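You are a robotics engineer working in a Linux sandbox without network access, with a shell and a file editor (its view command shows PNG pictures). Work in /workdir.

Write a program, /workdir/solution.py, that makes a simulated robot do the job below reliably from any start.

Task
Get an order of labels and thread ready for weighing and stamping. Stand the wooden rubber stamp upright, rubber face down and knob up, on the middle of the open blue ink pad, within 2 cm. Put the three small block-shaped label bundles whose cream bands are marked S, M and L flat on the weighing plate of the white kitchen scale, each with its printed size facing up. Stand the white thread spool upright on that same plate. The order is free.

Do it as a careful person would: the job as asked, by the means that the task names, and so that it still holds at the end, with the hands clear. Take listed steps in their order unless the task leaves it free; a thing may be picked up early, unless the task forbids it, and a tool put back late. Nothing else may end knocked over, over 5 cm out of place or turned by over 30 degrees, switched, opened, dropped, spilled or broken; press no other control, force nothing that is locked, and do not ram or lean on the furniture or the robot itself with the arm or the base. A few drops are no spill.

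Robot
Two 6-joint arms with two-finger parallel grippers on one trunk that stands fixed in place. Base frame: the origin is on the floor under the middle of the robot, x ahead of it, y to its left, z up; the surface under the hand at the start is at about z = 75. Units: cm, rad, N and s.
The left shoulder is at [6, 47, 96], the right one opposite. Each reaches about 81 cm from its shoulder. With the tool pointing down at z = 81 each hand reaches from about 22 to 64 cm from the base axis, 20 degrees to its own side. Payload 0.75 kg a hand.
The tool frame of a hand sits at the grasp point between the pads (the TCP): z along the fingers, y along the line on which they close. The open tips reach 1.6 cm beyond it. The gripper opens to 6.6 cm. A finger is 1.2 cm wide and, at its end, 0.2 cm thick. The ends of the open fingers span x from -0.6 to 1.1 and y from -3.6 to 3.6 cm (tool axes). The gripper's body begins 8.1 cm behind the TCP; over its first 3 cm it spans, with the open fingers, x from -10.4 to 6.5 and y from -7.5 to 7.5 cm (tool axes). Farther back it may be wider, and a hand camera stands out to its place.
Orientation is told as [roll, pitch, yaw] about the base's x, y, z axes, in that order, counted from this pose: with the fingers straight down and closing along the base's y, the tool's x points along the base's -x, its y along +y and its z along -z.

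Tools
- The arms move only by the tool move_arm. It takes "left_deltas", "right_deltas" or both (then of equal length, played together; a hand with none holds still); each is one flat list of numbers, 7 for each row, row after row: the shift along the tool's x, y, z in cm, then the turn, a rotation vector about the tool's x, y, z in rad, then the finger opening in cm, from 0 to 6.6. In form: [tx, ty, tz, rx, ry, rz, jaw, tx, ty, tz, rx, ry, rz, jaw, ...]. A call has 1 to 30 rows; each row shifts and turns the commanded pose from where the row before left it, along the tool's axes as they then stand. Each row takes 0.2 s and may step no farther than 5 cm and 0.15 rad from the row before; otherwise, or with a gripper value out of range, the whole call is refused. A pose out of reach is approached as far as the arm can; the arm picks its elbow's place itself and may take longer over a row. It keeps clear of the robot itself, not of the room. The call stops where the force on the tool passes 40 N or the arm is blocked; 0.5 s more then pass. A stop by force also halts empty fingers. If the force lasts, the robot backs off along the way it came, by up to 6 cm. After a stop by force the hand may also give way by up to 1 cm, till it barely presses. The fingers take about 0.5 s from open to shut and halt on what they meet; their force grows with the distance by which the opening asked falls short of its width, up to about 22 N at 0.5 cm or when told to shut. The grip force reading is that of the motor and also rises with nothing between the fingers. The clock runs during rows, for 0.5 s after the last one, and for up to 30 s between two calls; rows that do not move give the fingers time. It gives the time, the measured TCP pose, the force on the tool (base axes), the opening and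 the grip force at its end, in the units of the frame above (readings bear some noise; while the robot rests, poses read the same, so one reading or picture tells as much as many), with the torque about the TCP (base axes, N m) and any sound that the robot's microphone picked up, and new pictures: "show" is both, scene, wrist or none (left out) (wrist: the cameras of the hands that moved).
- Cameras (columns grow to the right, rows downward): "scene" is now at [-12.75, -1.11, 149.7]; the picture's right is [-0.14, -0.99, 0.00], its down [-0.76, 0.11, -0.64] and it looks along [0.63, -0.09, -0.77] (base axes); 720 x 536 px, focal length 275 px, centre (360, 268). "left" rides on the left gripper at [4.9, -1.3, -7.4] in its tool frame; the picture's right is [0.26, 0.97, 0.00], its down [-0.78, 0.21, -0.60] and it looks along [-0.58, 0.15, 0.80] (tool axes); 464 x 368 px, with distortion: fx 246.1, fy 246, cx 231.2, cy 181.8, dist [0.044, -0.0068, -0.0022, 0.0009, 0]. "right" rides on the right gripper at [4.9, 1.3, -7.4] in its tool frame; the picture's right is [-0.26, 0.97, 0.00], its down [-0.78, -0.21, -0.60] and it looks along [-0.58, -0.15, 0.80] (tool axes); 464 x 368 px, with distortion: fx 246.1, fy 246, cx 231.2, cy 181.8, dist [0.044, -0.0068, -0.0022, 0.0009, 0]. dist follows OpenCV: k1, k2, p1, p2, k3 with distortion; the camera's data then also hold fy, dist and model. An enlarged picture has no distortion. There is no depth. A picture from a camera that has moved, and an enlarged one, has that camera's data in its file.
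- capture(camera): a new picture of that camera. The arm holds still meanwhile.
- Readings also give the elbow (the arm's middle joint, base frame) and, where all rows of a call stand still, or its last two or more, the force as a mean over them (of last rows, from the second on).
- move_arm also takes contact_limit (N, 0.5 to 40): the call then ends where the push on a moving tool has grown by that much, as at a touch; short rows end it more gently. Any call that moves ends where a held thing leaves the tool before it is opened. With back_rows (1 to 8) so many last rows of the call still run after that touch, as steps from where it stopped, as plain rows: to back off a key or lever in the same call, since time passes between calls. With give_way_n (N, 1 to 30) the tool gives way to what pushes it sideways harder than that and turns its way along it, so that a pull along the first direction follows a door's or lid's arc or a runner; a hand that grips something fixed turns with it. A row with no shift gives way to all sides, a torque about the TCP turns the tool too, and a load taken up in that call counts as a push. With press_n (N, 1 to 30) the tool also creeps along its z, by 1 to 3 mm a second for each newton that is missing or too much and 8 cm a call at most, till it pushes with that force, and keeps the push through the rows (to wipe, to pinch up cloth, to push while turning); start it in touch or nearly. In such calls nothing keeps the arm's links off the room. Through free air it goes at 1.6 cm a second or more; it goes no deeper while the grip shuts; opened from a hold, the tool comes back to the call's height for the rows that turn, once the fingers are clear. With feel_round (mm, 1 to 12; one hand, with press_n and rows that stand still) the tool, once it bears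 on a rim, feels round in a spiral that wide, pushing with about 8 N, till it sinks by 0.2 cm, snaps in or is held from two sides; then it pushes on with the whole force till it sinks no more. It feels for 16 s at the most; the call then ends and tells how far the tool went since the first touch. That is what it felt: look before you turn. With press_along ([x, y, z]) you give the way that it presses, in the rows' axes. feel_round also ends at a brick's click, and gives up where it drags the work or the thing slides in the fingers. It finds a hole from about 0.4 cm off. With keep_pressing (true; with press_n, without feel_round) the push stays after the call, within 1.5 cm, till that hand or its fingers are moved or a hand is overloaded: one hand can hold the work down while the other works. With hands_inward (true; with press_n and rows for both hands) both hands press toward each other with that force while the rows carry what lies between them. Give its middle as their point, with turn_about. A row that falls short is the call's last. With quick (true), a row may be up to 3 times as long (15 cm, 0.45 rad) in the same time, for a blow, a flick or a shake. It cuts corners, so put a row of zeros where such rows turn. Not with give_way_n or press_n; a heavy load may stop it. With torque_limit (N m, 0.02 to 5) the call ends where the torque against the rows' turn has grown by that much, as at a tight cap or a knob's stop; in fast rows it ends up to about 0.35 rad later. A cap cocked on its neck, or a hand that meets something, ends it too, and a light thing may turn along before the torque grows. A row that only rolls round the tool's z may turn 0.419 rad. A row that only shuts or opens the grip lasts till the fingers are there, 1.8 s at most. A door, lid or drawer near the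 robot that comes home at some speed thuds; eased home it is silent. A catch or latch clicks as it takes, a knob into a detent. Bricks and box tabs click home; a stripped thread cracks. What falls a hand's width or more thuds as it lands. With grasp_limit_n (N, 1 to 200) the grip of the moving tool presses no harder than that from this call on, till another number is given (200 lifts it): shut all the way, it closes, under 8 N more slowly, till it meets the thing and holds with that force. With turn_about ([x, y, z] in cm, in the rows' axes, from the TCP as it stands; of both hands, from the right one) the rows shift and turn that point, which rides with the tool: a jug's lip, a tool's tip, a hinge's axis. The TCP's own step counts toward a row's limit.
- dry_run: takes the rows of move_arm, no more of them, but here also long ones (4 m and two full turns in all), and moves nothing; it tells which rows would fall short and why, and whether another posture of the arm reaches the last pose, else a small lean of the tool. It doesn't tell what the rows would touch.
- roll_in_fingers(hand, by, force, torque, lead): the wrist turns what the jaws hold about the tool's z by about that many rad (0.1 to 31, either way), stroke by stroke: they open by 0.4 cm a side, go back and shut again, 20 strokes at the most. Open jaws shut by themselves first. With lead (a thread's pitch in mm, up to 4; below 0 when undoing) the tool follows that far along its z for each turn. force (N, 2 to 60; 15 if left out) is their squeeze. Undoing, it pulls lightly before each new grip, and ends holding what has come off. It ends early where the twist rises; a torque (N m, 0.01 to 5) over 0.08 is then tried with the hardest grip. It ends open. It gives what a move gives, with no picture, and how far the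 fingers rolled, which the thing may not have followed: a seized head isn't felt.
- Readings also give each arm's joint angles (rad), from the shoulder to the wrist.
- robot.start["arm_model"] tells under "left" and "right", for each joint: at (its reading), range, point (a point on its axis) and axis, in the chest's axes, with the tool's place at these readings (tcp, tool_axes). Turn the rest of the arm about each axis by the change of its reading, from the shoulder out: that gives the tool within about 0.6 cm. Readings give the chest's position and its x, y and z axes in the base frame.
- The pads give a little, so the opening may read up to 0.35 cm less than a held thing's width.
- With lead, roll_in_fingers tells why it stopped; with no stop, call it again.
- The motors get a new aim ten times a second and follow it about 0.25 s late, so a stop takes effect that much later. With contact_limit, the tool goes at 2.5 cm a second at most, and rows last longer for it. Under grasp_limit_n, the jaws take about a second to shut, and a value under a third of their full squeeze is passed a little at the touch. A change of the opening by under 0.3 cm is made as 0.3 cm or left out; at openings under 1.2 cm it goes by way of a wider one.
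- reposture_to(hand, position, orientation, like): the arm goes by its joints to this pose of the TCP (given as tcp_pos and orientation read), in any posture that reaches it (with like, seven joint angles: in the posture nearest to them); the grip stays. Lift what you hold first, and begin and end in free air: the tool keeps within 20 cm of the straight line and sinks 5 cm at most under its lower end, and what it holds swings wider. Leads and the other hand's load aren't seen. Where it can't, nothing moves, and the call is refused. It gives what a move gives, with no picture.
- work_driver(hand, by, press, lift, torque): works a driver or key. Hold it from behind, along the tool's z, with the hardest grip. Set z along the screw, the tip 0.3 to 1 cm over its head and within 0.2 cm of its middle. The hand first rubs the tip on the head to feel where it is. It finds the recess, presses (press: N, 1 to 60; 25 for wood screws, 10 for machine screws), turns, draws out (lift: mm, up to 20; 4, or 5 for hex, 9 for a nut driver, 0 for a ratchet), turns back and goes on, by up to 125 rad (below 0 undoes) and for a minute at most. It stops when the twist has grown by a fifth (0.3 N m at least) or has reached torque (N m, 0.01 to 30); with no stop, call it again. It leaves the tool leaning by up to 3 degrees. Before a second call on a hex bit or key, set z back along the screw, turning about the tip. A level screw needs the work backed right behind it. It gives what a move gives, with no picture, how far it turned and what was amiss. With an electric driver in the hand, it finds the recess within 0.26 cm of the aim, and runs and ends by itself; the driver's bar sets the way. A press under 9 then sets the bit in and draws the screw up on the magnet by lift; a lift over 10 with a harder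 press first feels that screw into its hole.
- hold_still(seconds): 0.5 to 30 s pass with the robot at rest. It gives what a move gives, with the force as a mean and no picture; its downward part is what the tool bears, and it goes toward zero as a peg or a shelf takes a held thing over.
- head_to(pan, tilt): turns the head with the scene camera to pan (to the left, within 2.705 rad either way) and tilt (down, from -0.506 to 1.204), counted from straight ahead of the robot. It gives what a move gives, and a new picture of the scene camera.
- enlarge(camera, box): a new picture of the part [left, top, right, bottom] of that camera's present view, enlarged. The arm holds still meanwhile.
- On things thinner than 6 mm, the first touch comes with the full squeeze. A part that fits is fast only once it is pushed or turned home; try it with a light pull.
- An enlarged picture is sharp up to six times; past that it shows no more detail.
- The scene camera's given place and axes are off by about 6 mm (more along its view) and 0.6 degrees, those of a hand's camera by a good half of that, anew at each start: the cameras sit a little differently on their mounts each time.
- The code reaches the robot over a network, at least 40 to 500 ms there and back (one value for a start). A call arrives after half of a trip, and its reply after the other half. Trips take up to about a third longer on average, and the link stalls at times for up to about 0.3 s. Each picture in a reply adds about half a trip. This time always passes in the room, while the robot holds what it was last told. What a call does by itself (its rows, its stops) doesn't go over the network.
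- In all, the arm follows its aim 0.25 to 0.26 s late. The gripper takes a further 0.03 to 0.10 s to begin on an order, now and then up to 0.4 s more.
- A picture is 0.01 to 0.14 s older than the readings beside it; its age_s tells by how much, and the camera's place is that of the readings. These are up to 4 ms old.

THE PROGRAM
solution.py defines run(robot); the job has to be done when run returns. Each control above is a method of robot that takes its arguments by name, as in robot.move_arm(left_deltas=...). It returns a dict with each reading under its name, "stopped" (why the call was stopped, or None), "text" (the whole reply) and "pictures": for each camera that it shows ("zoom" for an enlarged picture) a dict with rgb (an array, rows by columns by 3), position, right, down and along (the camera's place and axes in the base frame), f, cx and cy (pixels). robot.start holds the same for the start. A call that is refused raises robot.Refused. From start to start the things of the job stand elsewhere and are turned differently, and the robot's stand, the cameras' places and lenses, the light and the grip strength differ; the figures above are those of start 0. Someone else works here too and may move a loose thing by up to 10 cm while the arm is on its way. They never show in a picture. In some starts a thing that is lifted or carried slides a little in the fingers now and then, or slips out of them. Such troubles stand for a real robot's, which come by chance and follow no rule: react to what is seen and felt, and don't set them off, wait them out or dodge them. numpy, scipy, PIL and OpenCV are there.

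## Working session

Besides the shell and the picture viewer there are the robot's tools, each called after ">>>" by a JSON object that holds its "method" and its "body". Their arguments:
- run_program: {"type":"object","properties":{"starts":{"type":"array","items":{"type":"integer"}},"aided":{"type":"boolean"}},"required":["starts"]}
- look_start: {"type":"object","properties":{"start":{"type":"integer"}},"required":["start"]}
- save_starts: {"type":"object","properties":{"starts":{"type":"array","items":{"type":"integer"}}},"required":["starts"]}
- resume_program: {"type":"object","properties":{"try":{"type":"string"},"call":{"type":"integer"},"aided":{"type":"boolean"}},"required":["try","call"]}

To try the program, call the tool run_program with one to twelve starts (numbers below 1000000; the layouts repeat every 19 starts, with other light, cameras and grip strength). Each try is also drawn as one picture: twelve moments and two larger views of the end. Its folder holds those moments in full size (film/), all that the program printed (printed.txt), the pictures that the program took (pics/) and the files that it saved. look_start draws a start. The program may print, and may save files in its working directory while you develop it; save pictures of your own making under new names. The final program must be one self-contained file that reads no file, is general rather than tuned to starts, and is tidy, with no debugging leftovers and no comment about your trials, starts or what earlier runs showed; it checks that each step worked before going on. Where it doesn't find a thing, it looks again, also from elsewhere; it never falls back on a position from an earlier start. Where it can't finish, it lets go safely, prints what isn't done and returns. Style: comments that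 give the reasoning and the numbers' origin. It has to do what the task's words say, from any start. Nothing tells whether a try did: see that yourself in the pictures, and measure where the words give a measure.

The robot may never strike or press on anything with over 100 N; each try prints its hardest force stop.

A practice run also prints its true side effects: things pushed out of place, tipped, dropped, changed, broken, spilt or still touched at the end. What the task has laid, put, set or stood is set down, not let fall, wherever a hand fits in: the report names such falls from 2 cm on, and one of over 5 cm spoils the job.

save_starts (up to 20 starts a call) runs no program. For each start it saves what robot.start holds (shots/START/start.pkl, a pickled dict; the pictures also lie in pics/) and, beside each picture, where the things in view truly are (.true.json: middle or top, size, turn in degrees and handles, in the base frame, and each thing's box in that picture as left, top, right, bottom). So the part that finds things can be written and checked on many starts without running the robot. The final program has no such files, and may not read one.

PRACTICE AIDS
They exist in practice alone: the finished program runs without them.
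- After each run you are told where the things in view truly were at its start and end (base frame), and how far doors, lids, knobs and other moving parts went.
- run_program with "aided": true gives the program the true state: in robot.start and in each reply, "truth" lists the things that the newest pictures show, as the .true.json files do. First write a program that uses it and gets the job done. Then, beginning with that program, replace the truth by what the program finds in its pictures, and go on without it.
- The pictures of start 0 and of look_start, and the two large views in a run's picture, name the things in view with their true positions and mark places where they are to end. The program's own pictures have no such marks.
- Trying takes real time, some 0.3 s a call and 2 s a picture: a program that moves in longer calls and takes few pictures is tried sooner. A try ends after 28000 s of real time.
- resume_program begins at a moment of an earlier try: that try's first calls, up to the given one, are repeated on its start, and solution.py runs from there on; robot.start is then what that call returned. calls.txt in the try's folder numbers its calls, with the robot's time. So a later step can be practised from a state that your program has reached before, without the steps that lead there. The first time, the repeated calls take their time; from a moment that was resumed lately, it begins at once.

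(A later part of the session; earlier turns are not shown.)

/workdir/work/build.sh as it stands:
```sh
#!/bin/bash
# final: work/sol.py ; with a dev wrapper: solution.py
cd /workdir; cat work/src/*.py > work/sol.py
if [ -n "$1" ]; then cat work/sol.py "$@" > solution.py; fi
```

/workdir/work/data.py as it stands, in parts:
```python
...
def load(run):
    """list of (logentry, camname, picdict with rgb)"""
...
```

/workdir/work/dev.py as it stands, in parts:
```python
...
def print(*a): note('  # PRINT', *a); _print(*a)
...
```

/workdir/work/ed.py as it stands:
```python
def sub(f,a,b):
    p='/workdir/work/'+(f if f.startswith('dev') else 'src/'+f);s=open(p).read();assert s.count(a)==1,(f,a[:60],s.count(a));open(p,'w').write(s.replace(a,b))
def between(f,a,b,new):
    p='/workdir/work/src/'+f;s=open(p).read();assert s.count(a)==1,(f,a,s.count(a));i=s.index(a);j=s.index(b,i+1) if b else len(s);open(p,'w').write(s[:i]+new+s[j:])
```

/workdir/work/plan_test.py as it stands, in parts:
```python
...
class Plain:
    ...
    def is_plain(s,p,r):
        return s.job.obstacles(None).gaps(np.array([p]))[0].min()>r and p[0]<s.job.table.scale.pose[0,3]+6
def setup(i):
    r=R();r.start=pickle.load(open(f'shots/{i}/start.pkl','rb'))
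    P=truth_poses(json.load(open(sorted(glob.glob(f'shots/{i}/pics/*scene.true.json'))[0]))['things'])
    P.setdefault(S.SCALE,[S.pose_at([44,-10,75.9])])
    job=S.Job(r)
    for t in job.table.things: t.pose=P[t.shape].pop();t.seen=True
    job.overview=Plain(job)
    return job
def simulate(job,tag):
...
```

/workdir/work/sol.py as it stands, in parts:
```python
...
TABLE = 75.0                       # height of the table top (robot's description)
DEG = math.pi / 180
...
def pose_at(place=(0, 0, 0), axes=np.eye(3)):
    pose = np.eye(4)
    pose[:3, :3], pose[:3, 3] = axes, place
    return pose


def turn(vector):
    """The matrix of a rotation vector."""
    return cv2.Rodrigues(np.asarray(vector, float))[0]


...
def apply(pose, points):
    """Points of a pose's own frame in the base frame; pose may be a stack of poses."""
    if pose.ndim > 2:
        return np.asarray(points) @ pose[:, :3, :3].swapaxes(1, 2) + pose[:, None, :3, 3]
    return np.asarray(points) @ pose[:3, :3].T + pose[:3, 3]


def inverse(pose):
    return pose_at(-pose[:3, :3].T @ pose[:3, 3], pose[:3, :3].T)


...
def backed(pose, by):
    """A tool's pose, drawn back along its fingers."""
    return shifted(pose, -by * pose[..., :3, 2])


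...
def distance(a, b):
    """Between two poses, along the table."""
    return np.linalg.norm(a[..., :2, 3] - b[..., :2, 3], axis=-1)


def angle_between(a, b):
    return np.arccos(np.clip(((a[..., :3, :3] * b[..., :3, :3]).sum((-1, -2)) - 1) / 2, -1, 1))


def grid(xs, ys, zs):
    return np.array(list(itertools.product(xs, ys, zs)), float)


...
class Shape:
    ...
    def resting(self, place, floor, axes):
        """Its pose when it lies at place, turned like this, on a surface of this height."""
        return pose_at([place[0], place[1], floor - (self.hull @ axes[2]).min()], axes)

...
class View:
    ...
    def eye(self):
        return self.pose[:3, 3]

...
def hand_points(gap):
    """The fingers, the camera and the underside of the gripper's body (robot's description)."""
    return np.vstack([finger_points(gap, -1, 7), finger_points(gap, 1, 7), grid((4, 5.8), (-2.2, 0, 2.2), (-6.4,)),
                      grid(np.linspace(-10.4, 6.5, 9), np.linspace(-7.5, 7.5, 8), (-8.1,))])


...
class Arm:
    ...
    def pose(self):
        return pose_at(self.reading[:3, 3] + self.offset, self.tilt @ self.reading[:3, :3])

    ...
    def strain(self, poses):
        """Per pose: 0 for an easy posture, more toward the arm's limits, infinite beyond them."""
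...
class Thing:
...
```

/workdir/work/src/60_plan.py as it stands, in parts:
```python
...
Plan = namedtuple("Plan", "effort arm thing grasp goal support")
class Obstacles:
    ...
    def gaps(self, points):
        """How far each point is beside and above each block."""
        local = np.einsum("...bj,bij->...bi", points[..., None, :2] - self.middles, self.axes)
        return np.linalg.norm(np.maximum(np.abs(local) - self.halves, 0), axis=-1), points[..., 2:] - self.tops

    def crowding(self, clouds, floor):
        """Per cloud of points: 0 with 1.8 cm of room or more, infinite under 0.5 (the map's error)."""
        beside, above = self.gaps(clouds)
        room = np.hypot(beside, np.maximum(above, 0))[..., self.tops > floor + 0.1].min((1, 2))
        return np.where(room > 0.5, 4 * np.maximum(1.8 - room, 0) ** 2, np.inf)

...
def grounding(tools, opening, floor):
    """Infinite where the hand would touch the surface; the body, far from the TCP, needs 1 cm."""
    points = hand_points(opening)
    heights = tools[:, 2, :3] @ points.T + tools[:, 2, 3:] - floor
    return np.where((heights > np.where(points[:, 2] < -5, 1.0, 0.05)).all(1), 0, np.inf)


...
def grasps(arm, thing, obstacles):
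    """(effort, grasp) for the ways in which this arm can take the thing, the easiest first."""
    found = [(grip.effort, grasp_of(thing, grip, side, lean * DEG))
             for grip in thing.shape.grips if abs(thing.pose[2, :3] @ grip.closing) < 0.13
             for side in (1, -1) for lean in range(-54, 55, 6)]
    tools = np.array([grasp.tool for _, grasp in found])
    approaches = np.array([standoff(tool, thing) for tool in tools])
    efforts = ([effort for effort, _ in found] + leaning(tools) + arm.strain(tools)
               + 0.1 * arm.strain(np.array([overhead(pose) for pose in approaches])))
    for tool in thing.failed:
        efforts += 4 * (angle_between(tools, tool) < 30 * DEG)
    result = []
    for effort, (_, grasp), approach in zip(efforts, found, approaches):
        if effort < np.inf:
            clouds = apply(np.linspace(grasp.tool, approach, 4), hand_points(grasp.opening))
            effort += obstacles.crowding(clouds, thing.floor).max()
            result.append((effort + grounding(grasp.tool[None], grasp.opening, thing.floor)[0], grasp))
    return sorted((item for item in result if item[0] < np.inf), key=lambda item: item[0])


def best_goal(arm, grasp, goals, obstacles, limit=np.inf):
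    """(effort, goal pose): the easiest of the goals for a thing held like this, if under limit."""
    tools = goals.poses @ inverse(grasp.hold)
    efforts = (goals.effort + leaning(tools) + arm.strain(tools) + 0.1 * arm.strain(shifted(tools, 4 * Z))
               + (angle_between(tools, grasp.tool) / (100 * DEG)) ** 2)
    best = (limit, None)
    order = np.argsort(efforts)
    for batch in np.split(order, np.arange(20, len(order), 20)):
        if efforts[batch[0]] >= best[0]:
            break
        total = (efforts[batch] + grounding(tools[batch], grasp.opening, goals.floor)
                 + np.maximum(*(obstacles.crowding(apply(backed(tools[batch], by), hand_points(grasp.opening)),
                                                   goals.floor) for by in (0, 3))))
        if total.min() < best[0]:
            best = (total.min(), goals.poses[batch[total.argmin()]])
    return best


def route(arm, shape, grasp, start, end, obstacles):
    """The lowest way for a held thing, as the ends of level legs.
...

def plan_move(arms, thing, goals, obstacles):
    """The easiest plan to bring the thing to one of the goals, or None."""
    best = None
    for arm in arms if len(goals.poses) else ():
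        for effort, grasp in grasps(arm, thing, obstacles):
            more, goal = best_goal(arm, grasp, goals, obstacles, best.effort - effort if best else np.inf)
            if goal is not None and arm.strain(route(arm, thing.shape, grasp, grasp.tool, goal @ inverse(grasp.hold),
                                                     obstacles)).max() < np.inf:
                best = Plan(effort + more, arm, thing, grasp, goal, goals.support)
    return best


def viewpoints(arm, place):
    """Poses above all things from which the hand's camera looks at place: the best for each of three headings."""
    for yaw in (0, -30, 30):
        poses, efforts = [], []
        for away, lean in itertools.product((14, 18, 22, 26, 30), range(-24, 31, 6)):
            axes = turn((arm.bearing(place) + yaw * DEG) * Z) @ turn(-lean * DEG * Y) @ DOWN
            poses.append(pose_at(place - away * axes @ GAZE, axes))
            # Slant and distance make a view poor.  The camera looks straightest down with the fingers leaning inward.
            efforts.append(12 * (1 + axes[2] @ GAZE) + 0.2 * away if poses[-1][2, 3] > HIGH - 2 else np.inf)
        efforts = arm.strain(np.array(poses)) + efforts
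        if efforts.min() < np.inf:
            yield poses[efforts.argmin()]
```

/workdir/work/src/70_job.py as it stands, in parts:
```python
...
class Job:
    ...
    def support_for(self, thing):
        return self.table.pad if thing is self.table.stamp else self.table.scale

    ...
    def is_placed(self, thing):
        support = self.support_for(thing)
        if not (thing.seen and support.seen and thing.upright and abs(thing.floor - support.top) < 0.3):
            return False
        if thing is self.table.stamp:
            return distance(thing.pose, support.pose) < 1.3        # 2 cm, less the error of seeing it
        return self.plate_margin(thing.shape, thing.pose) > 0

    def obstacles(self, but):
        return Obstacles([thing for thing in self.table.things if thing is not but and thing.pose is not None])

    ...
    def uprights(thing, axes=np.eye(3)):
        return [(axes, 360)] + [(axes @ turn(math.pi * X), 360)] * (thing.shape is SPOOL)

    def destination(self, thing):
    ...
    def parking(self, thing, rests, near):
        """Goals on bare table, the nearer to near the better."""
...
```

>>> {"method": "run_program", "body": {"starts": [200,201,202,203,204,205], "aided": true}}

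```text
start 200: the program ran to its end; ended at 342 s after 225 calls; force stops 0; side effects: none; picture: runs/016_start200/film.png
truly, at the start (base frame, cm): rubber stamp middle [50.2, 20.8, 78.9], turned 0.0 degrees; ink pad middle [32.6, 19.7, 75.6], turned 21.0 degrees; label bundle middle [45.4, -20.0, 75.7], turned -97.0 degrees; kitchen scale pan top [45.8, -5.0, 76.8], turned -90.0 degrees; label bundle middle [36.4, -24.3, 75.7], turned -27.0 degrees; label bundle middle [28.3, -27.9, 75.7], turned -143.0 degrees; thread spool middle [30.8, 10.7, 77.1], turned -102.0 degrees; kitchen scale tare button middle [35.4, -10.5, 76.9], slid to -0.0 (shut 0.0, open 0.2); kitchen scale middle [44.0, -5.0, 75.9], turned -90.0 degrees; pink rag middle [57.0, 75.7, 75.2], its own corners [[53.3, 80.8, 75.0], [52.9, 70.6, 75.1], [56.8, 68.6, 75.4], [63.6, 80.8, 75.4]], 75% lying open; size label middle [58.1, -17.5, 74.9], turned 26.0 degrees; size label middle [58.7, -14.5, 74.9], turned 19.0 degrees; size label middle [58.6, -20.4, 74.9], turned 21.0 degrees; size label middle [58.1, -23.5, 74.9], turned -16.0 degrees; size label middle [58.2, -26.5, 74.9], turned 0.0 degrees; size label middle [58.8, -29.5, 74.9], turned 20.0 degrees
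truly, at the end (base frame, cm): rubber stamp middle [32.0, 19.8, 80.0], turned 13.0 degrees; ink pad middle [32.6, 19.7, 75.6], turned 21.0 degrees; label bundle middle [41.9, -8.9, 77.5], turned -90.0 degrees; kitchen scale pan top [45.8, -5.0, 76.8], turned -90.0 degrees; label bundle middle [47.7, -8.9, 77.5], turned 29.0 degrees; label bundle middle [42.2, -0.8, 77.5], turned 89.0 degrees; thread spool middle [49.6, -0.9, 78.9], turned -147.0 degrees; kitchen scale tare button middle [35.4, -10.5, 76.9], slid to -0.0 (shut 0.0, open 0.2); pen middle [63.7, 38.0, 75.3], turned 14.0 degrees; size label middle [58.8, -29.5, 74.9], turned 20.0 degrees
truly, parts that move: kitchen scale tare button slides from 0 (shut) to 2 (open) mm: -0 at the start, -0 to -0 on the way, -0 at the end
trouble: forced slip
trouble: forced slip
trouble: forced slip
done

start 201: the program ran to its end; ended at 339 s after 215 calls; force stops 0; side effects: thread spool tipped; picture: runs/016_start201/film.png
truly, at the start (base frame, cm): rubber stamp middle [44.7, 14.2, 78.9], turned 0.0 degrees; ink pad middle [44.4, 32.4, 75.6], turned -6.0 degrees; label bundle middle [37.7, -32.6, 75.7], turned -12.0 degrees; kitchen scale pan top [40.8, -5.0, 76.8], turned -90.0 degrees; label bundle middle [32.0, -21.3, 75.7], turned 107.0 degrees; label bundle middle [43.4, -19.4, 75.7], turned -74.0 degrees; thread spool middle [23.0, 20.2, 77.1], turned 128.0 degrees; kitchen scale tare button middle [30.4, -10.5, 76.9], slid to -0.0 (shut 0.0, open 0.2); kitchen scale middle [39.0, -5.0, 75.9], turned -90.0 degrees; size label middle [53.1, -17.5, 74.9], turned 26.0 degrees; size label middle [53.1, -23.5, 74.9], turned -16.0 degrees; size label middle [53.6, -20.4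, 74.9], turned 21.0 degrees; size label middle [53.2, -26.5, 74.9], turned 0.0 degrees; size label middle [53.7, -14.5, 74.9], turned 19.0 degrees; size label middle [53.8, -29.5, 74.9], turned 20.0 degrees; size label middle [57.5, -20.4, 74.9], turned -2.0 degrees
truly, at the end (base frame, cm): rubber stamp middle [45.1, 32.4, 80.0], turned -17.0 degrees; ink pad middle [44.4, 32.4, 75.6], turned -5.0 degrees; label bundle middle [38.6, -9.1, 77.5], turned -1.0 degrees; kitchen scale pan top [40.8, -5.0, 76.8], turned -90.0 degrees; label bundle middle [36.8, -1.0, 77.5], turned 90.0 degrees; label bundle middle [45.3, -7.0, 77.5], turned -122.0 degrees; thread spool middle [48.2, 12.1, 76.2], turned -115.0 degrees; pen middle [58.7, 38.0, 75.3], turned 14.0 degrees; kitchen scale tare button middle [30.4, -10.5, 76.9], slid to -0.0 (shut 0.0, open 0.2); marker middle [60.6, 34.5, 75.9], turned -70.0 degrees; S and M label tub middle [66.2, 46.5, 79.0], turned -93.0 degrees; notebook middle [58.5, 27.3, 75.4], turned -158.0 degrees; pink rag middle [52.0, 75.7, 75.2], its own corners [[48.3, 80.8, 75.0], [47.9, 70.6, 75.1], [51.8, 68.6, 75.4], [58.6, 80.8, 75.4]], 75% lying open
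truly, parts that move: kitchen scale tare button slides from 0 (shut) to 2 (open) mm: -0 at the start, -0 to -0 on the way, -0 at the end
trouble: forced slip
trouble: forced slip
trouble: forced slip
not done: the spool

start 202: the program ran to its end; ended at 345 s after 219 calls; force stops 0; side effects: thread spool tipped; thread spool was let fall 4 cm into its place; picture: runs/016_start202/film.png
truly, at the start (base frame, cm): rubber stamp middle [48.7, 2.9, 78.9], turned 0.0 degrees; ink pad middle [37.2, 18.4, 75.6], turned -80.0 degrees; label bundle middle [46.4, -34.8, 75.7], turned 128.0 degrees; kitchen scale pan top [45.8, -10.0, 76.8], turned -90.0 degrees; label bundle middle [39.9, -25.4, 75.7], turned 119.0 degrees; label bundle middle [34.3, -23.4, 75.7], turned 85.0 degrees; thread spool middle [27.8, 9.1, 77.1], turned -90.0 degrees; size label middle [58.2, -31.5, 74.9], turned 0.0 degrees; size label middle [58.8, -34.5, 74.9], turned 20.0 degrees; size label middle [58.1, -28.5, 74.9], turned -16.0 degrees; size label middle [62.2, -31.5, 74.9], turned -34.0 degrees; size label middle [62.7, -34.5, 74.9], turned -21.0 degrees; kitchen scale tare button middle [35.4, -15.5, 76.9], slid to -0.0 (shut 0.0, open 0.2); size label middle [62.6, -28.6, 74.9], turned 1.0 degrees; pink rag middle [57.0, 70.7, 75.2], its own corners [[53.3, 75.8, 75.0], [52.9, 65.6, 75.1], [56.8, 63.6, 75.4], [63.6, 75.8, 75.4]], 75% lying open; sorting tray middle [62.5, -27.0, 75.3], turned -90.0 degrees
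truly, at the end (base frame, cm): rubber stamp middle [37.1, 18.4, 80.0], turned -69.0 degrees; ink pad middle [37.2, 18.4, 75.6], turned -80.0 degrees; label bundle middle [43.6, -14.2, 77.5], turned 165.0 degrees; kitchen scale pan top [45.8, -10.0, 76.8], turned -90.0 degrees; label bundle middle [41.8, -7.9, 77.5], turned 120.0 degrees; label bundle middle [49.9, -13.7, 77.5], turned 90.0 degrees; thread spool middle [42.4, 5.4, 76.4], turned 157.0 degrees; kitchen scale tare button middle [35.4, -15.4, 76.9], slid to -0.0 (shut 0.0, open 0.2); size label middle [58.8, -34.5, 74.9], turned 20.0 degrees; size label middle [58.2, -31.5, 74.9], turned 0.0 degrees; size label middle [58.1, -28.5, 74.9], turned -16.0 degrees; size label middle [62.7, -34.5, 74.9], turned -21.0 degrees; size label middle [62.2, -31.5, 74.9], turned -34.0 degrees; size label middle [58.6, -25.4, 74.9], turned 21.0 degrees; pink rag middle [57.0, 70.7, 75.2], its own corners [[53.3, 75.8, 75.0], [52.9, 65.6, 75.1], [56.8, 63.6, 75.4], [63.6, 75.8, 75.4]], 75% lying open; pen middle [63.7, 33.0, 75.3], turned 14.0 degrees
truly, parts that move: kitchen scale tare button slides from 0 (shut) to 2 (open) mm: -0 at the start, -0 to -0 on the way, -0 at the end
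trouble: forced slip
trouble: bundle L is not where it was
trouble: forced slip
trouble: forced slip
not done: the spool

start 203: the program ran to its end; ended at 544 s after 264 calls; force stops 0; side effects: none; picture: runs/016_start203/film.png
truly, at the start (base frame, cm): rubber stamp middle [30.2, 7.9, 78.9], turned 0.0 degrees; ink pad middle [43.8, 17.1, 75.6], turned -93.0 degrees; label bundle middle [35.6, -20.9, 75.7], turned -179.0 degrees; kitchen scale pan top [40.8, -5.0, 76.8], turned -90.0 degrees; label bundle middle [28.0, -28.6, 75.7], turned -66.0 degrees; label bundle middle [44.9, -22.3, 75.7], turned -71.0 degrees; thread spool middle [21.7, 10.2, 77.1], turned -144.0 degrees; kitchen scale middle [39.0, -5.0, 75.9], turned -90.0 degrees; kitchen scale tare button middle [30.4, -10.5, 76.9], slid to -0.0 (shut 0.0, open 0.2); size label middle [53.2, -26.5, 74.9], turned 0.0 degrees; size label middle [53.1, -23.5, 74.9], turned -16.0 degrees; size label middle [53.8, -29.5, 74.9], turned 20.0 degrees; size label middle [53.6, -20.4, 74.9], turned 21.0 degrees; size label middle [53.1, -17.5, 74.9], turned 26.0 degrees; size label middle [57.2, -26.5, 74.9], turned -34.0 degrees; size label middle [57.7, -29.5, 74.9], turned -21.0 degrees
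truly, at the end (base frame, cm): rubber stamp middle [44.0, 16.9, 80.0], turned 76.0 degrees; ink pad middle [43.8, 17.1, 75.6], turned -93.0 degrees; label bundle middle [36.9, -8.6, 77.5], turned -90.0 degrees; kitchen scale pan top [40.8, -5.0, 76.8], turned -90.0 degrees; label bundle middle [42.3, -9.2, 77.5], turned -45.0 degrees; label bundle middle [36.9, -0.8, 77.5], turned -91.0 degrees; thread spool middle [45.5, -1.1, 78.9], turned -54.0 degrees; pen middle [58.7, 38.0, 75.3], turned 14.0 degrees; marker middle [60.6, 34.5, 75.9], turned -70.0 degrees; kitchen scale tare button middle [30.4, -10.5, 76.9], slid to -0.0 (shut 0.0, open 0.2); S and M label tub middle [66.2, 46.5, 79.0], turned -93.0 degrees; notebook middle [58.5, 27.3, 75.4], turned -158.0 degrees; pink rag middle [52.0, 75.7, 75.2], its own corners [[48.3, 80.8, 75.0], [47.9, 70.6, 75.1], [51.8, 68.6, 75.4], [58.6, 80.8, 75.4]], 75% lying open
truly, parts that move: kitchen scale tare button slides from 0 (shut) to 2 (open) mm: -0 at the start, -0 to -0 on the way, -0 at the end
trouble: forced slip
trouble: forced slip
trouble: the left arm stopped: stopped in row 4 (left hand): the held thing left the tool; the commanded pose is now the measured one
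trouble: forced slip
done

start 204: the program ran to its end; ended at 314 s after 180 calls; force stops 0; side effects: stamp tipped; picture: runs/016_start204/film.png
truly, at the start (base frame, cm): rubber stamp middle [43.9, 7.9, 78.9], turned 0.0 degrees; ink pad middle [45.9, 20.1, 75.6], turned -96.0 degrees; label bundle middle [47.2, -26.5, 75.7], turned 169.0 degrees; kitchen scale pan top [45.8, -10.0, 76.8], turned -90.0 degrees; label bundle middle [32.9, -24.9, 75.7], turned -72.0 degrees; label bundle middle [35.1, -35.0, 75.7], turned -46.0 degrees; thread spool middle [28.3, -0.8, 77.1], turned 93.0 degrees; size label middle [58.1, -28.5, 74.9], turned -16.0 degrees; size label middle [58.2, -31.5, 74.9], turned 0.0 degrees; size label middle [58.6, -25.4, 74.9], turned 21.0 degrees; kitchen scale tare button middle [35.4, -15.5, 76.9], slid to -0.0 (shut 0.0, open 0.2); size label middle [58.1, -22.5, 74.9], turned 26.0 degrees; size label middle [58.8, -34.5, 74.9], turned 20.0 degrees; size label middle [58.7, -19.5, 74.9], turned 19.0 degrees; kitchen scale middle [44.0, -10.0, 75.9], turned -90.0 degrees; size label middle [62.2, -31.5, 74.9], turned -34.0 degrees
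truly, at the end (base frame, cm): rubber stamp middle [47.8, 6.4, 76.6], turned 15.0 degrees; ink pad middle [45.9, 20.1, 75.6], turned -96.0 degrees; label bundle middle [43.8, -14.1, 77.5], turned 180.0 degrees; kitchen scale pan top [45.8, -10.0, 76.8], turned -90.0 degrees; label bundle middle [41.5, -5.8, 77.5], turned -89.0 degrees; label bundle middle [49.8, -14.0, 77.5], turned -90.0 degrees; thread spool middle [45.9, -6.1, 78.9], turned 146.0 degrees; kitchen scale tare button middle [35.4, -15.5, 76.9], slid to -0.0 (shut 0.0, open 0.2); size label middle [58.8, -34.5, 74.9], turned 20.0 degrees; size label middle [58.2, -31.5, 74.9], turned 0.0 degrees; size label middle [58.1, -28.5, 74.9], turned -16.0 degrees; size label middle [62.7, -34.5, 74.9], turned -21.0 degrees; size label middle [62.2, -31.5, 74.9], turned -34.0 degrees; size label middle [58.6, -25.4, 74.9], turned 21.0 degrees; pink rag middle [57.0, 70.7, 75.2], its own corners [[53.3, 75.8, 75.0], [52.9, 65.6, 75.1], [56.8, 63.6, 75.4], [63.6, 75.8, 75.4]], 75% lying open
truly, parts that move: kitchen scale tare button slides from 0 (shut) to 2 (open) mm: -0 at the start, -0 to -0 on the way, -0 at the end
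trouble: forced slip
trouble: forced slip
trouble: forced slip
not done: the stamp

start 205: the program ran to its end; ended at 349 s after 201 calls; force stops 0; side effects: stamp tipped; picture: runs/016_start205/film.png
truly, at the start (base frame, cm): rubber stamp middle [44.2, 8.8, 78.9], turned 0.0 degrees; ink pad middle [35.9, 24.1, 75.6], turned 152.0 degrees; label bundle middle [39.0, -27.4, 75.7], turned -135.0 degrees; kitchen scale pan top [45.8, -5.0, 76.8], turned -90.0 degrees; label bundle middle [27.5, -13.8, 75.7], turned -82.0 degrees; label bundle middle [30.2, -24.0, 75.7], turned 57.0 degrees; thread spool middle [47.8, 19.7, 77.1], turned -94.0 degrees; kitchen scale tare button middle [35.4, -10.5, 76.9], slid to -0.0 (shut 0.0, open 0.2); kitchen scale middle [44.0, -5.0, 75.9], turned -90.0 degrees; size label middle [58.1, -23.5, 74.9], turned -16.0 degrees; size label middle [58.1, -17.5, 74.9], turned 26.0 degrees; size label middle [58.6, -20.4, 74.9], turned 21.0 degrees; size label middle [58.2, -26.5, 74.9], turned 0.0 degrees; size label middle [58.7, -14.5, 74.9], turned 19.0 degrees; size label middle [58.8, -29.5, 74.9], turned 20.0 degrees; size label middle [62.5, -20.4, 74.9], turned -2.0 degrees
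truly, at the end (base frame, cm): rubber stamp middle [42.8, 15.1, 76.6], turned -11.0 degrees; ink pad middle [35.9, 24.1, 75.6], turned 152.0 degrees; label bundle middle [41.9, -8.8, 77.5], turned -90.0 degrees; kitchen scale pan top [45.8, -5.0, 76.8], turned -90.0 degrees; label bundle middle [47.8, -8.6, 77.5], turned -16.0 degrees; label bundle middle [41.6, -0.9, 77.5], turned -90.0 degrees; thread spool middle [49.8, -1.1, 78.9], turned -52.0 degrees; kitchen scale tare button middle [35.4, -10.5, 76.9], slid to -0.0 (shut 0.0, open 0.2); pen middle [63.7, 38.0, 75.3], turned 14.0 degrees
truly, parts that move: kitchen scale tare button slides from 0 (shut) to 2 (open) mm: -0 at the start, -0 to -0 on the way, -0 at the end
trouble: forced slip
trouble: forced slip
trouble: forced slip
not done: the stamp
```

```bash
cd /workdir; for s in 201 202 204 205 203; do echo == $s; sed -n '/SABOTAGE drop the s/,$p' runs/016_start$s/log.txt | grep "#" | grep -v "locate\|align\|calib" | cut -c1-170; done
```

```text
== 201
  # PRINT SABOTAGE drop the stamp leg 3 of 5 [45.31 27.19 81.77] yaw 3 up [ 0. -0.  1.]
  # PRINT trouble: forced slip
  # close pad ['0.81 [45.16 31.02 75.58] yaw 174 up [0. 0. 1.]']
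  # close stamp []
  # close stamp ['0.74 [46.85 18.61 76.6 ] yaw -24 up [0. 1. 0.]']
  # SURVEY missing [] cpu 26
  # PLAN the stamp left e 14.6 lean 36 w 3.2 from [46.85 18.61 76.6 ] yaw -24 up [0. 1. 0.] to [45.16 31.02 79.85] yaw -16 up [0. 0. 1.] the ink pad
  # close pad ['0.74 [45.17 31.01 75.58] yaw 174 up [ 0. -0.  1.]']
  # close stamp ['0.68 [46.03 31.14 79.85] yaw 166 up [-0.  0.  1.]']
  # SURVEY missing [] cpu 28
  # PLAN the spool left e 7.4 lean 18 w 2.5 from [23.65 19.02 77.15] yaw -1 up [ 0. -0.  1.] to [43.34 -2.25 78.95] yaw 90 up [ 0. -0.  1.] the scale
  # PRINT SABOTAGE drop the spool leg 5 of 8 [40.74  4.67 81.42] yaw 67 up [-0. -0.  1.]
  # PRINT trouble: forced slip
  # close pad ['0.72 [45.17 31.   75.58] yaw 174 up [ 0. -0.  1.]']
  # close spool ['0.40 [45.77  4.39 76.4 ] yaw 0 up [ 0.  1. -0.]']
  # close spool ['0.52 [48.75 10.7  76.4 ] yaw 56 up [-0.  1. -0.]']
  # SURVEY missing [] cpu 32
  # PRINT not done: the spool
== 202
  # PRINT SABOTAGE drop the stamp leg 4 of 5 [36.14 18.13 81.69] yaw 111 up [-0. -0.  1.]
  # PRINT trouble: forced slip
  # close stamp ['0.74 [36.47 20.2  79.85] yaw 113 up [ 0. -0.  1.]']
  # SURVEY missing [] cpu 29
  # PLAN the stamp left e 0.0 lean 0 w 3.2 from [36.47 20.2  79.85] yaw 113 up [ 0. -0.  1.] to [35.94 18.24 79.85] yaw 111 up [-0.  0.  1.] the ink pad
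  # close stamp ['0.73 [36.06 18.28 79.85] yaw 110 up [0. 0. 1.]']
  # SURVEY missing [] cpu 30
  # PLAN the spool right e 4.9 lean 24 w 2.5 from [26.69  8.87 77.15] yaw -0 up [0. 0. 1.] to [48.71 -6.04 78.95] yaw -59 up [-0.  0.  1.] the scale
  # PRINT SABOTAGE drop the spool leg 3 of 7 [39.2  0.7 81. ] yaw -34 up [-0.  0.  1.]
  # PRINT trouble: forced slip
  # close spool ['0.29 [39.73  1.68 76.4 ] yaw 157 up [0. 1. 0.]']
  # close spool ['0.59 [41.28  5.38 76.4 ] yaw 157 up [-0.  1. -0.]']
  # SURVEY missing [] cpu 33
  # PRINT not done: the spool
== 204
  # PRINT SABOTAGE drop the stamp leg 0 of 4 [43.6  10.2  81.45] yaw -165 up [-0.  0.  1.]
  # PRINT trouble: forced slip
  # close stamp ['0.26 [45.93  9.08 77.27] yaw -0 up [-1.  -0.  -0.3]']
  # close stamp ['0.74 [46.9   6.14 76.6 ] yaw 16 up [-0.  1. -0.]']
  # SURVEY missing [] cpu 26
  # PLAN the spool right e 4.1 lean 12 w 2.5 from [27.47 -1.1  77.15] yaw 0 up [0. 0. 1.] to [44.9  -6.28 78.95] yaw 15 up [-0.  0.  1.] the scale
  # PRINT SABOTAGE drop the spool leg 2 of 5 [37.99 -4.09 82.08] yaw 9 up [0. 0. 1.]
  # PRINT trouble: forced slip
  # close spool ['0.54 [37.91 -3.49 78.95] yaw -1 up [ 0. -0.  1.]']
  # close bundle ['0.51 [40.63 -6.05 77.48] yaw 91 up [ 0. -0.  1.]']
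  # SURVEY missing [] cpu 28
  # PLAN the spool right e 7.2 lean 18 w 2.5 from [37.91 -3.49 78.95] yaw -1 up [ 0. -0.  1.] to [44.9  -6.28 78.95] yaw 45 up [-0.  0.  1.] the scale
  # close spool ['0.47 [45.06 -6.42 78.95] yaw 1 up [ 0. -0.  1.]']
  # SURVEY missing [] cpu 29
  # PRINT not done: the stamp
== 205
  # PRINT SABOTAGE drop the stamp leg 0 of 5 [44.49 11.14 81.11] yaw 175 up [-0.  0.  1.]
  # PRINT trouble: forced slip
  # close stamp ['0.28 [43.57 12.07 77.27] yaw 1 up [-1.  -0.  -0.3]']
  # close stamp ['0.63 [44.25 15.06 76.6 ] yaw 169 up [0. 1. 0.]']
  # SURVEY missing [] cpu 28
  # PLAN the spool left e 8.5 lean 24 w 2.5 from [49.14 19.65 77.15] yaw 0 up [0. 0. 1.] to [49.19 -0.99 78.95] yaw 75 up [0. 0. 1.] the scale
  # PRINT SABOTAGE drop the spool leg 4 of 6 [49.32  2.47 80.58] yaw 62 up [-0. -0.  1.]
  # PRINT trouble: forced slip
  # close spool ['0.59 [49.79  2.31 78.95] yaw 1 up [-0.  0.  1.]']
  # SURVEY missing [] cpu 29
  # PLAN the spool left e 7.5 lean 30 w 2.5 from [49.81  2.28 78.98] yaw 65 up [-0. -0.  1.] to [51.19 -0.99 78.95] yaw 45 up [0. 0. 1.] the scale
  # close spool ['0.54 [51.2  -1.12 78.95] yaw 0 up [-0. -0.  1.]']
  # SURVEY missing [] cpu 30
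  # PRINT not done: the stamp
== 203
  # PRINT SABOTAGE drop the stamp leg 0 of 5 [32.91  8.39 81.03] yaw -165 up [0. 0. 1.]
  # PRINT trouble: forced slip
  # close stamp ['0.75 [33.07  7.99 78.9 ] yaw 14 up [ 0. -0.  1.]']
  # SURVEY missing [] cpu 24
  # PLAN the stamp left e 0.5 lean 0 w 3.2 from [33.07  7.99 78.9 ] yaw 14 up [ 0. -0.  1.] to [43.85 15.69 79.85] yaw 77 up [0. 0. 1.] the ink pad
  # PRINT trouble: the left arm stopped: stopped in row 4 (left hand): the held thing left the tool; the commanded pose is now the measured one
  # close stamp ['0.74 [35.14  9.54 78.9 ] yaw 27 up [ 0. -0.  1.]']
  # SURVEY missing [] cpu 25
  # PLAN the stamp left e 0.5 lean 0 w 3.2 from [35.14  9.54 78.9 ] yaw 27 up [ 0. -0.  1.] to [43.85 15.69 79.85] yaw 77 up [0. 0. 1.] the ink pad
  # close stamp ['0.73 [44.22 15.62 79.85] yaw 76 up [-0. -0.  1.]']
  # SURVEY missing [] cpu 26
  # PLAN the spool left e 8.0 lean 18 w 2.5 from [21.75  8.93 77.15] yaw -1 up [ 0. -0.  1.] to [44.8  -2.31 78.95] yaw 105 up [ 0. -0.  1.] the scale
  # PRINT SABOTAGE drop the spool leg 5 of 7 [42.55  1.28 80.66] yaw 91 up [-0. -0.  1.]
  # PRINT trouble: forced slip
  # close spool ['0.42 [21.    8.3  77.15] yaw 0 up [ 0. -0.  1.]']
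  # SURVEY missing [] cpu 27
  # PLAN the spool left e 9.5 lean 24 w 2.5 from [20.96  8.3  77.16] yaw 1 up [-0.  0.  1.] to [44.8  -2.31 78.95] yaw 90 up [ 0. -0.  1.] the scale
  # close spool ['0.51 [45.41 -2.42 78.95] yaw 1 up [-0. -0.  1.]']
  # SURVEY missing [] cpu 29
  # PRINT done
```

```bash
cd /workdir; n=$(grep -n "left the tool" runs/016_start203/log.txt | head -1 | cut -d: -f1); sed -n "$((n-14)),$((n+12))p" runs/016_start203/log.txt | cut -c1-200; python3 - <<'E'
import pickle,numpy as np
L=pickle.load(open('/workdir/runs/016_start203/log.pkl','rb'))
for n,(name,k,r) in enumerate(L):
    if r.get('stopped'):
        print(r['text'][:600])
        for j in range(n-3,n+5):
            print(j,[(t['centre'],t['yaw'],t.get('tilt')) for t in L[j][2].get('truth') or [] if t['name']=='rubber stamp'])
E
```

```text
  # PLAN the stamp left e 0.5 lean 0 w 3.2 from [33.07  7.99 78.9 ] yaw 14 up [ 0. -0.  1.] to [43.85 15.69 79.85] yaw 77 up [0. 0. 1.] the ink pad
152 311s l settle<approach n14 p [33.21  8.62 93.39] F [-9. 12. -3.] gap 6.58 0.0 
153 312s l look n1 p [33.24  8.56 93.4 ] F [-9. 13. -1.] gap 6.58 0.0 
  # locate stamp 0.69 d [-0.1   0.01 -0.03] ang 2.0
  # align [-0.1   0.01 -0.03] local [0.08 0.14 0.  ]
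154 315s l settle<approach n5 p [32.88  7.82 86.59] F [ 2. -2.  5.] gap 6.58 0.0 
155 316s l settle<approach n1 p [32.53  7.88 86.06] F [-1.  1.  3.] gap 6.58 0.2 
156 317s l look n1 p [32.53  7.9  86.02] F [-1.  1.  3.] gap 6.58 0.0 
  # locate stamp 0.73 d [0.1  0.14 0.  ] ang 2.1
  # align [0.1  0.14 0.  ] local [-0.02 -0.   -0.  ]
157 320s l reach_down<move n5 p [32.55  8.23 82.01] F [ 0. -2.  5.] gap 6.58 0.0 
158 322s l set_jaw<take n2 p [32.52  8.37 81.77] F [-2.  3.  4.] gap 3.01 14.4 
159 323s l wind_up<move n1 p [32.58  8.4  81.93] F [ 4. -8. -7.] gap 3.01 14.2 
160 325s l carry<_sab n3 p [32.47  8.61 84.45] F [-1. -0. -9.] gap 3.01 14.7 
161 328s l carry<_sab n4 p [35.33 10.07 85.07] F [ 5. -4.  2.] gap 0.0 2.5 stopped in row 4 (left hand): the held thing left the tool; the commanded pose is now the measured one
162 329s l put_back<move n3 p [35.32 10.08 85.06] F [ 3. -4.  1.] gap 0.0 2.9 
163 331s l set_jaw<let_go n2 p [35.34 10.11 85.04] F [ 3. -3.  2.] gap 6.58 0.0 
164 332s l wind_up<let_go n1 p [35.38  9.93 85.81] F [  7. -10.  -5.] gap 6.58 0.0 
165 334s l settle<let_go n4 p [35.21 10.24 89.03] F [-0. -1. -8.] gap 6.58 0.0 
  # PRINT trouble: the left arm stopped: stopped in row 4 (left hand): the held thing left the tool; the commanded pose is now the measured one
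166 335s l settle<park n1 p [35.27 10.22 90.19] F [ 0. -1. -8.] gap 6.58 0.0 
167 339s l park<park_all n11 p [ 27.34  47.58 100.72] F [11.  0.  3.] gap 6.58 0.0 
168 enlarge scene close_up<w<survey
169 enlarge scene close_up<w<inspect
  # close stamp ['0.74 [35.14  9.54 78.9 ] yaw 27 up [ 0. -0.  1.]']
  # locate stamp 0.28 d [-1.9  -0.35 -0.  ] ang 0.9
  # SURVEY missing [] cpu 25
time_s: 327.6
left_tcp_pos: [35.33, 10.07, 85.07]
left_orientation: [-0.038, -0.031, -0.546]
left_contact_force: [5.2, -3.8, 1.7]
left_torque: [0.2, 0.3, 0.03]
left_finger_gap: 0.0
left_gripper_force: 2.5
left_joint angles: [0.888, 0.513, 0.0, 1.55, 0.03, 1.037, 0.326]
left_elbow: [18.5, 31.62, 119.19]
right_tcp_pos: [27.9, -45.98, 100.36]
right_orientation: [-0.003, -0.035, -0.049]
right_contact_force: [3.1, -0.8, 1.0]
right_torque: [0.04, 0.1, 0.02]
right_finger_gap: 4.81
right_gripper_force: 0.1
right_joint angles: [0.052, -0.471, 0.0, 2.213, -0.007, 1.367, 0.101]
right_elbow: [-2.31, -47.4
158 [([32.9, 9.2, 78.9], 16.0, 0)]
159 [([33.0, 9.2, 79.0], 16.0, 0)]
160 [([32.9, 9.5, 81.6], 16.0, 0)]
161 [([35.1, 10.8, 78.9], 29.0, 0)]
162 [([35.1, 10.8, 78.9], 29.0, 0)]
163 [([35.1, 10.8, 78.9], 29.0, 0)]
164 [([35.1, 10.8, 78.9], 29.0, 0)]
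165 [([35.1, 10.8, 78.9], 29.0, 0)]
```

```bash
cd /workdir; cat work/plan_test.py | head -60; python3 - <<'E'
import sys;sys.path.insert(0,'work')
from ed import *
between('70_job.py','    def parking(self, thing, rests, near):','    # ---- moving','''    def bare_spots(self, thing, apart, count):
        """Places on bare table, so far apart, the nearest to the thing first."""
        spots = []
        for spot in sorted(self.bare, key=lambda spot: np.linalg.norm(spot - thing.pose[:3, 3])):
            if (all(np.linalg.norm(spot - other) >= apart for other in spots)
                    and self.bare[spot] > thing.shape.radius + 1):
                spots.append(spot)
        return spots[:count]

''') if False else None
E
```

```text
import sys,time;sys.path.insert(0,'work')
from data import *
import sol as S
class R: pass
S.Head=lambda r:None
def truth_poses(T):
    o={}
    for t in T:
        sh={'label bundle':S.BUNDLE,'thread spool':S.SPOOL,'rubber stamp':S.STAMP,'ink pad':S.PAD,'kitchen scale':S.SCALE}.get(t['name'])
        if sh and t['centre'][0]<64: o.setdefault(sh,[]).append(S.pose_at([*t['centre'][:2],75+sh.size[2]/2],S.turn(S.Z*(t['yaw']+90*(sh is S.SCALE))*S.DEG)))
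    return o
class Plain:
    def __init__(s,job):s.job=job
    def is_plain(s,p,r):
        return s.job.obstacles(None).gaps(np.array([p]))[0].min()>r and p[0]<s.job.table.scale.pose[0,3]+6
def setup(i):
    r=R();r.start=pickle.load(open(f'shots/{i}/start.pkl','rb'))
    P=truth_poses(json.load(open(sorted(glob.glob(f'shots/{i}/pics/*scene.true.json'))[0]))['things'])
    P.setdefault(S.SCALE,[S.pose_at([44,-10,75.9])])
    job=S.Job(r)
    for t in job.table.things: t.pose=P[t.shape].pop();t.seen=True
    job.overview=Plain(job)
    return job
def simulate(job,tag):
    out=[];t0=time.time()
    for k in range(12):
        p=job.next_plan()
        if p is None:break
        end=p.goal@S.inverse(p.grasp.hold)
        legs=S.route(p.arm,p.thing.shape,p.grasp,p.grasp.tool,end,job.obstacles(p.thing))
        h=max(S.apply(l@p.grasp.hold,p.thing.shape.hull)[:,2].min() for l in legs)-75
        rel=(p.goal[:2,3]-job.table.scale.pose[:2,3]-[1.8,0]) if p.support is job.table.scale else p.goal[:2,3]
        out.append('%s%s%s e%.0f l%d%s h%.0f (%.0f %.0f)'%(p.thing.name[-5:] if not p.thing.letter else p.thing.letter,':'+p.arm.name[0],'' if p.support else ' VIA',p.effort,np.degrees(np.arccos(-p.grasp.tool[2,2])),'x' if p.grasp.width>4 else '',h,*rel))
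        p.thing.pose=p.goal
    print(tag,'%.0fs'%(time.time()-t0),'OK' if all(map(job.is_placed,job.loads)) else 'FAIL',' | '.join(out))
if __name__=='__main__':
    for i in range(19): simulate(setup(i),i)
```

```bash
cd /workdir; python3 - <<'E'
import sys;sys.path.insert(0,'work')
from ed import *
between('70_job.py','    def parking(self, thing, rests, near):','    # ---- moving','''    def parking(self, thing, rests, step, count):
        """Goals on bare table: count places, 8 cm apart, the nearest first."""
        spots = []
        for spot in sorted(grid(np.arange(25, 50, 2), np.arange(-40, 41, 2), (TABLE,)),
                           key=lambda spot: distance(pose_at(spot), thing.pose)):
            if (all(np.linalg.norm(spot - other) > 7.9 for other in spots)
                    and self.overview.is_plain(spot, thing.shape.radius + 1)):
                spots.append(spot)
        poses = np.array([pose for spot in spots[:count] for pose in thing.shape.poses(spot, TABLE, rests, step)])
        poses = poses.reshape(-1, 4, 4)
        return self.goals(thing, poses, 0.2 * distance(poses, thing.pose), TABLE, None)

    def aims(self, thing):
        """Sets of goals, the best first.  A wrist gives a thing that fell over a quarter turn at a time."""
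        if thing.upright:
            return [self.destination(thing)]
        if thing.pose[2, 2] < -0.9:
            return [self.parking(thing, [(turn(side * 90 * DEG * X), 360) for side in (1, -1)], 15, 12)]
        return [self.destination(thing), self.parking(thing, self.uprights(thing), 15, 12)]

    def detours(self, thing):
        """Goals that only shift and swivel the thing: into the other arm's reach, or to where a wrist can right it."""
        stops, aims = self.parking(thing, [(thing.pose[:3, :3], 360)], 30, 12), self.aims(thing)
        imagined = Thing(thing.name, thing.shape)
        for index, pose in enumerate(stops.poses):
            imagined.pose = pose
            onward = plan_move(self.arms, imagined, aims, self.obstacles(thing))
            stops.effort[index] += onward.effort if onward else np.inf
        return [stops]

    def next_plan(self):
        waiting = [thing for thing in self.loads
                   if thing.seen and self.support_for(thing).seen and not self.is_placed(thing)]
        waiting.sort(key=lambda thing: len(thing.failed) // 3)         # a stubborn one must not hold up the rest
        for goal_sets, thing in itertools.product((self.aims, self.detours), waiting):
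            plan = plan_move(self.arms, thing, goal_sets(thing), self.obstacles(thing))
            if plan:
                return plan
        return None

''')
between('60_plan.py','def plan_move(','def viewpoints','''def plan_move(arms, thing, goal_sets, obstacles):
    """The easiest plan to bring the thing to a goal of the first set that allows one, or None."""
    options = sorted(((effort, arm, grasp) for arm in arms for effort, grasp in grasps(arm, thing, obstacles)),
                     key=lambda option: option[0])
    for goals in goal_sets:
        best = None
        for effort, arm, grasp in options if len(goals.poses) else ():
            more, goal = best_goal(arm, grasp, goals, obstacles, best.effort - effort if best else np.inf)
            if goal is not None and arm.strain(route(arm, thing.shape, grasp, grasp.tool, goal @ inverse(grasp.hold),
                                                     obstacles)).max() < np.inf:
                best = Plan(effort + more, arm, thing, grasp, goal, goals.support)
        if best:
            return best
    return None


''')
sub('60_plan.py','''               + (angle_between(tools, grasp.tool) / (100 * DEG)) ** 2)
''','''               + (angle_between(tools, grasp.tool) / (100 * DEG)) ** 2 + grounding(tools, grasp.opening, goals.floor))
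''')
sub('60_plan.py','''        total = (efforts[batch] + grounding(tools[batch], grasp.opening, goals.floor)
                 + np.maximum(*(obstacles.crowding(apply(backed(tools[batch], by), hand_points(grasp.opening)),
                                                   goals.floor) for by in (0, 3))))
''','''        clouds = [apply(backed(tools[batch], by), hand_points(grasp.opening)) for by in (0, 3)]
        total = efforts[batch] + np.maximum(*(obstacles.crowding(cloud, goals.floor) for cloud in clouds))
''')
sub('60_plan.py','''    return sorted((item for item in result if item[0] < np.inf), key=lambda item: item[0])''','''    return [item for item in result if item[0] < np.inf]''')
sub('60_plan.py','''in which this arm can take the thing, the easiest first."""''','''in which this arm can take the thing."""''')
E
cat > work/plan_test2.py <<'E'
import sys,time;sys.path.insert(0,'work')
from plan_test import *
from multiprocessing import Pool
def case(k):
    rng=np.random.default_rng(k);job=setup(k%19);kind=sys.argv[1]
    thing={'sp':job.table.spool,'st':job.table.stamp,'st3':job.table.stamp}.get(kind,job.table.bundles[1])
    # place those before it
    while True:
        p=job.next_plan()
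        if p.thing is thing:break
        p.thing.pose=p.goal
    axes={'sp':S.turn(90*S.DEG*S.X),'st':S.turn(90*S.DEG*S.X),'st3':S.turn(108*S.DEG*S.Y),'side':S.turn(90*S.DEG*S.X),'end':S.turn(90*S.DEG*S.Y),'down':S.turn(np.pi*S.X),'up':np.eye(3)}[kind]
    for _ in range(200):
        u=rng.random();place=(u*p.goal+(1-u)*thing.pose)[:3,3]+rng.normal(0,4,3)
        R=S.turn(rng.random()*6.28*S.Z)@axes;floor=75
        pose=thing.shape.resting(place,75,R)
        for sup in(job.table.scale,job.table.pad):
            if (np.abs(S.apply(S.inverse(sup.pose),place)[:2])<sup.shape.size[:2]/2-(thing.shape.radius-1)).all(): floor=sup.top;pose=thing.shape.resting(place,floor,R)
        b,a=job.obstacles(thing).gaps(S.apply(pose,thing.shape.hull))
        if np.hypot(b,np.maximum(a,0))[:,job.obstacles(thing).tops>floor+.1].min()>0.3:break
    thing.pose=pose
    return simulate(job,'%d (%.0f %.0f z%.0f)'%(k,*pose[:2,3],floor))
with Pool(2) as P: P.map(case,range(int(sys.argv[2]),int(sys.argv[3])),1)
E
work/build.sh work/dev.py; sed -i "s/out.append('%s%s%s e%.0f l%d%s h%.0f (%.0f %.0f)'%(p.thing.name\[-5:\]/out.append('%s%s%s e%.0f l%d%s h%.0f (%.0f %.0f)'%(p.thing.name[-5:-3]/" work/plan_test.py; export OMP_NUM_THREADS=1 OPENBLAS_NUM_THREADS=1; time python3 work/plan_test2.py sp 0 19
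```

```text
0 (38 7 z75) 11s FAIL 
2 (38 -3 z77) 14s FAIL 
5 (42 12 z75) 0s OK sp:l e19 l35 h4 (4 4)
6 (52 -1 z77) 13s FAIL 
11 (31 22 z75) 0s OK sp:l e14 l35 h4 (4 4)
12 (38 8 z75) 0s OK sp:l e19 l35 h4 (4 4)
13 (27 6 z75) 14s FAIL 
15 (51 -0 z77) 0s OK sp:l e21 l47 h4 (4 4)
17 (51 -4 z77) 0s OK sp:r e27 l35 h5 (2 4)
18 (43 9 z75) 0s OK sp:l e19 l35 h4 (4 4)
real	1m27.691s
user	2m42.448s
sys	0m0.738s
```

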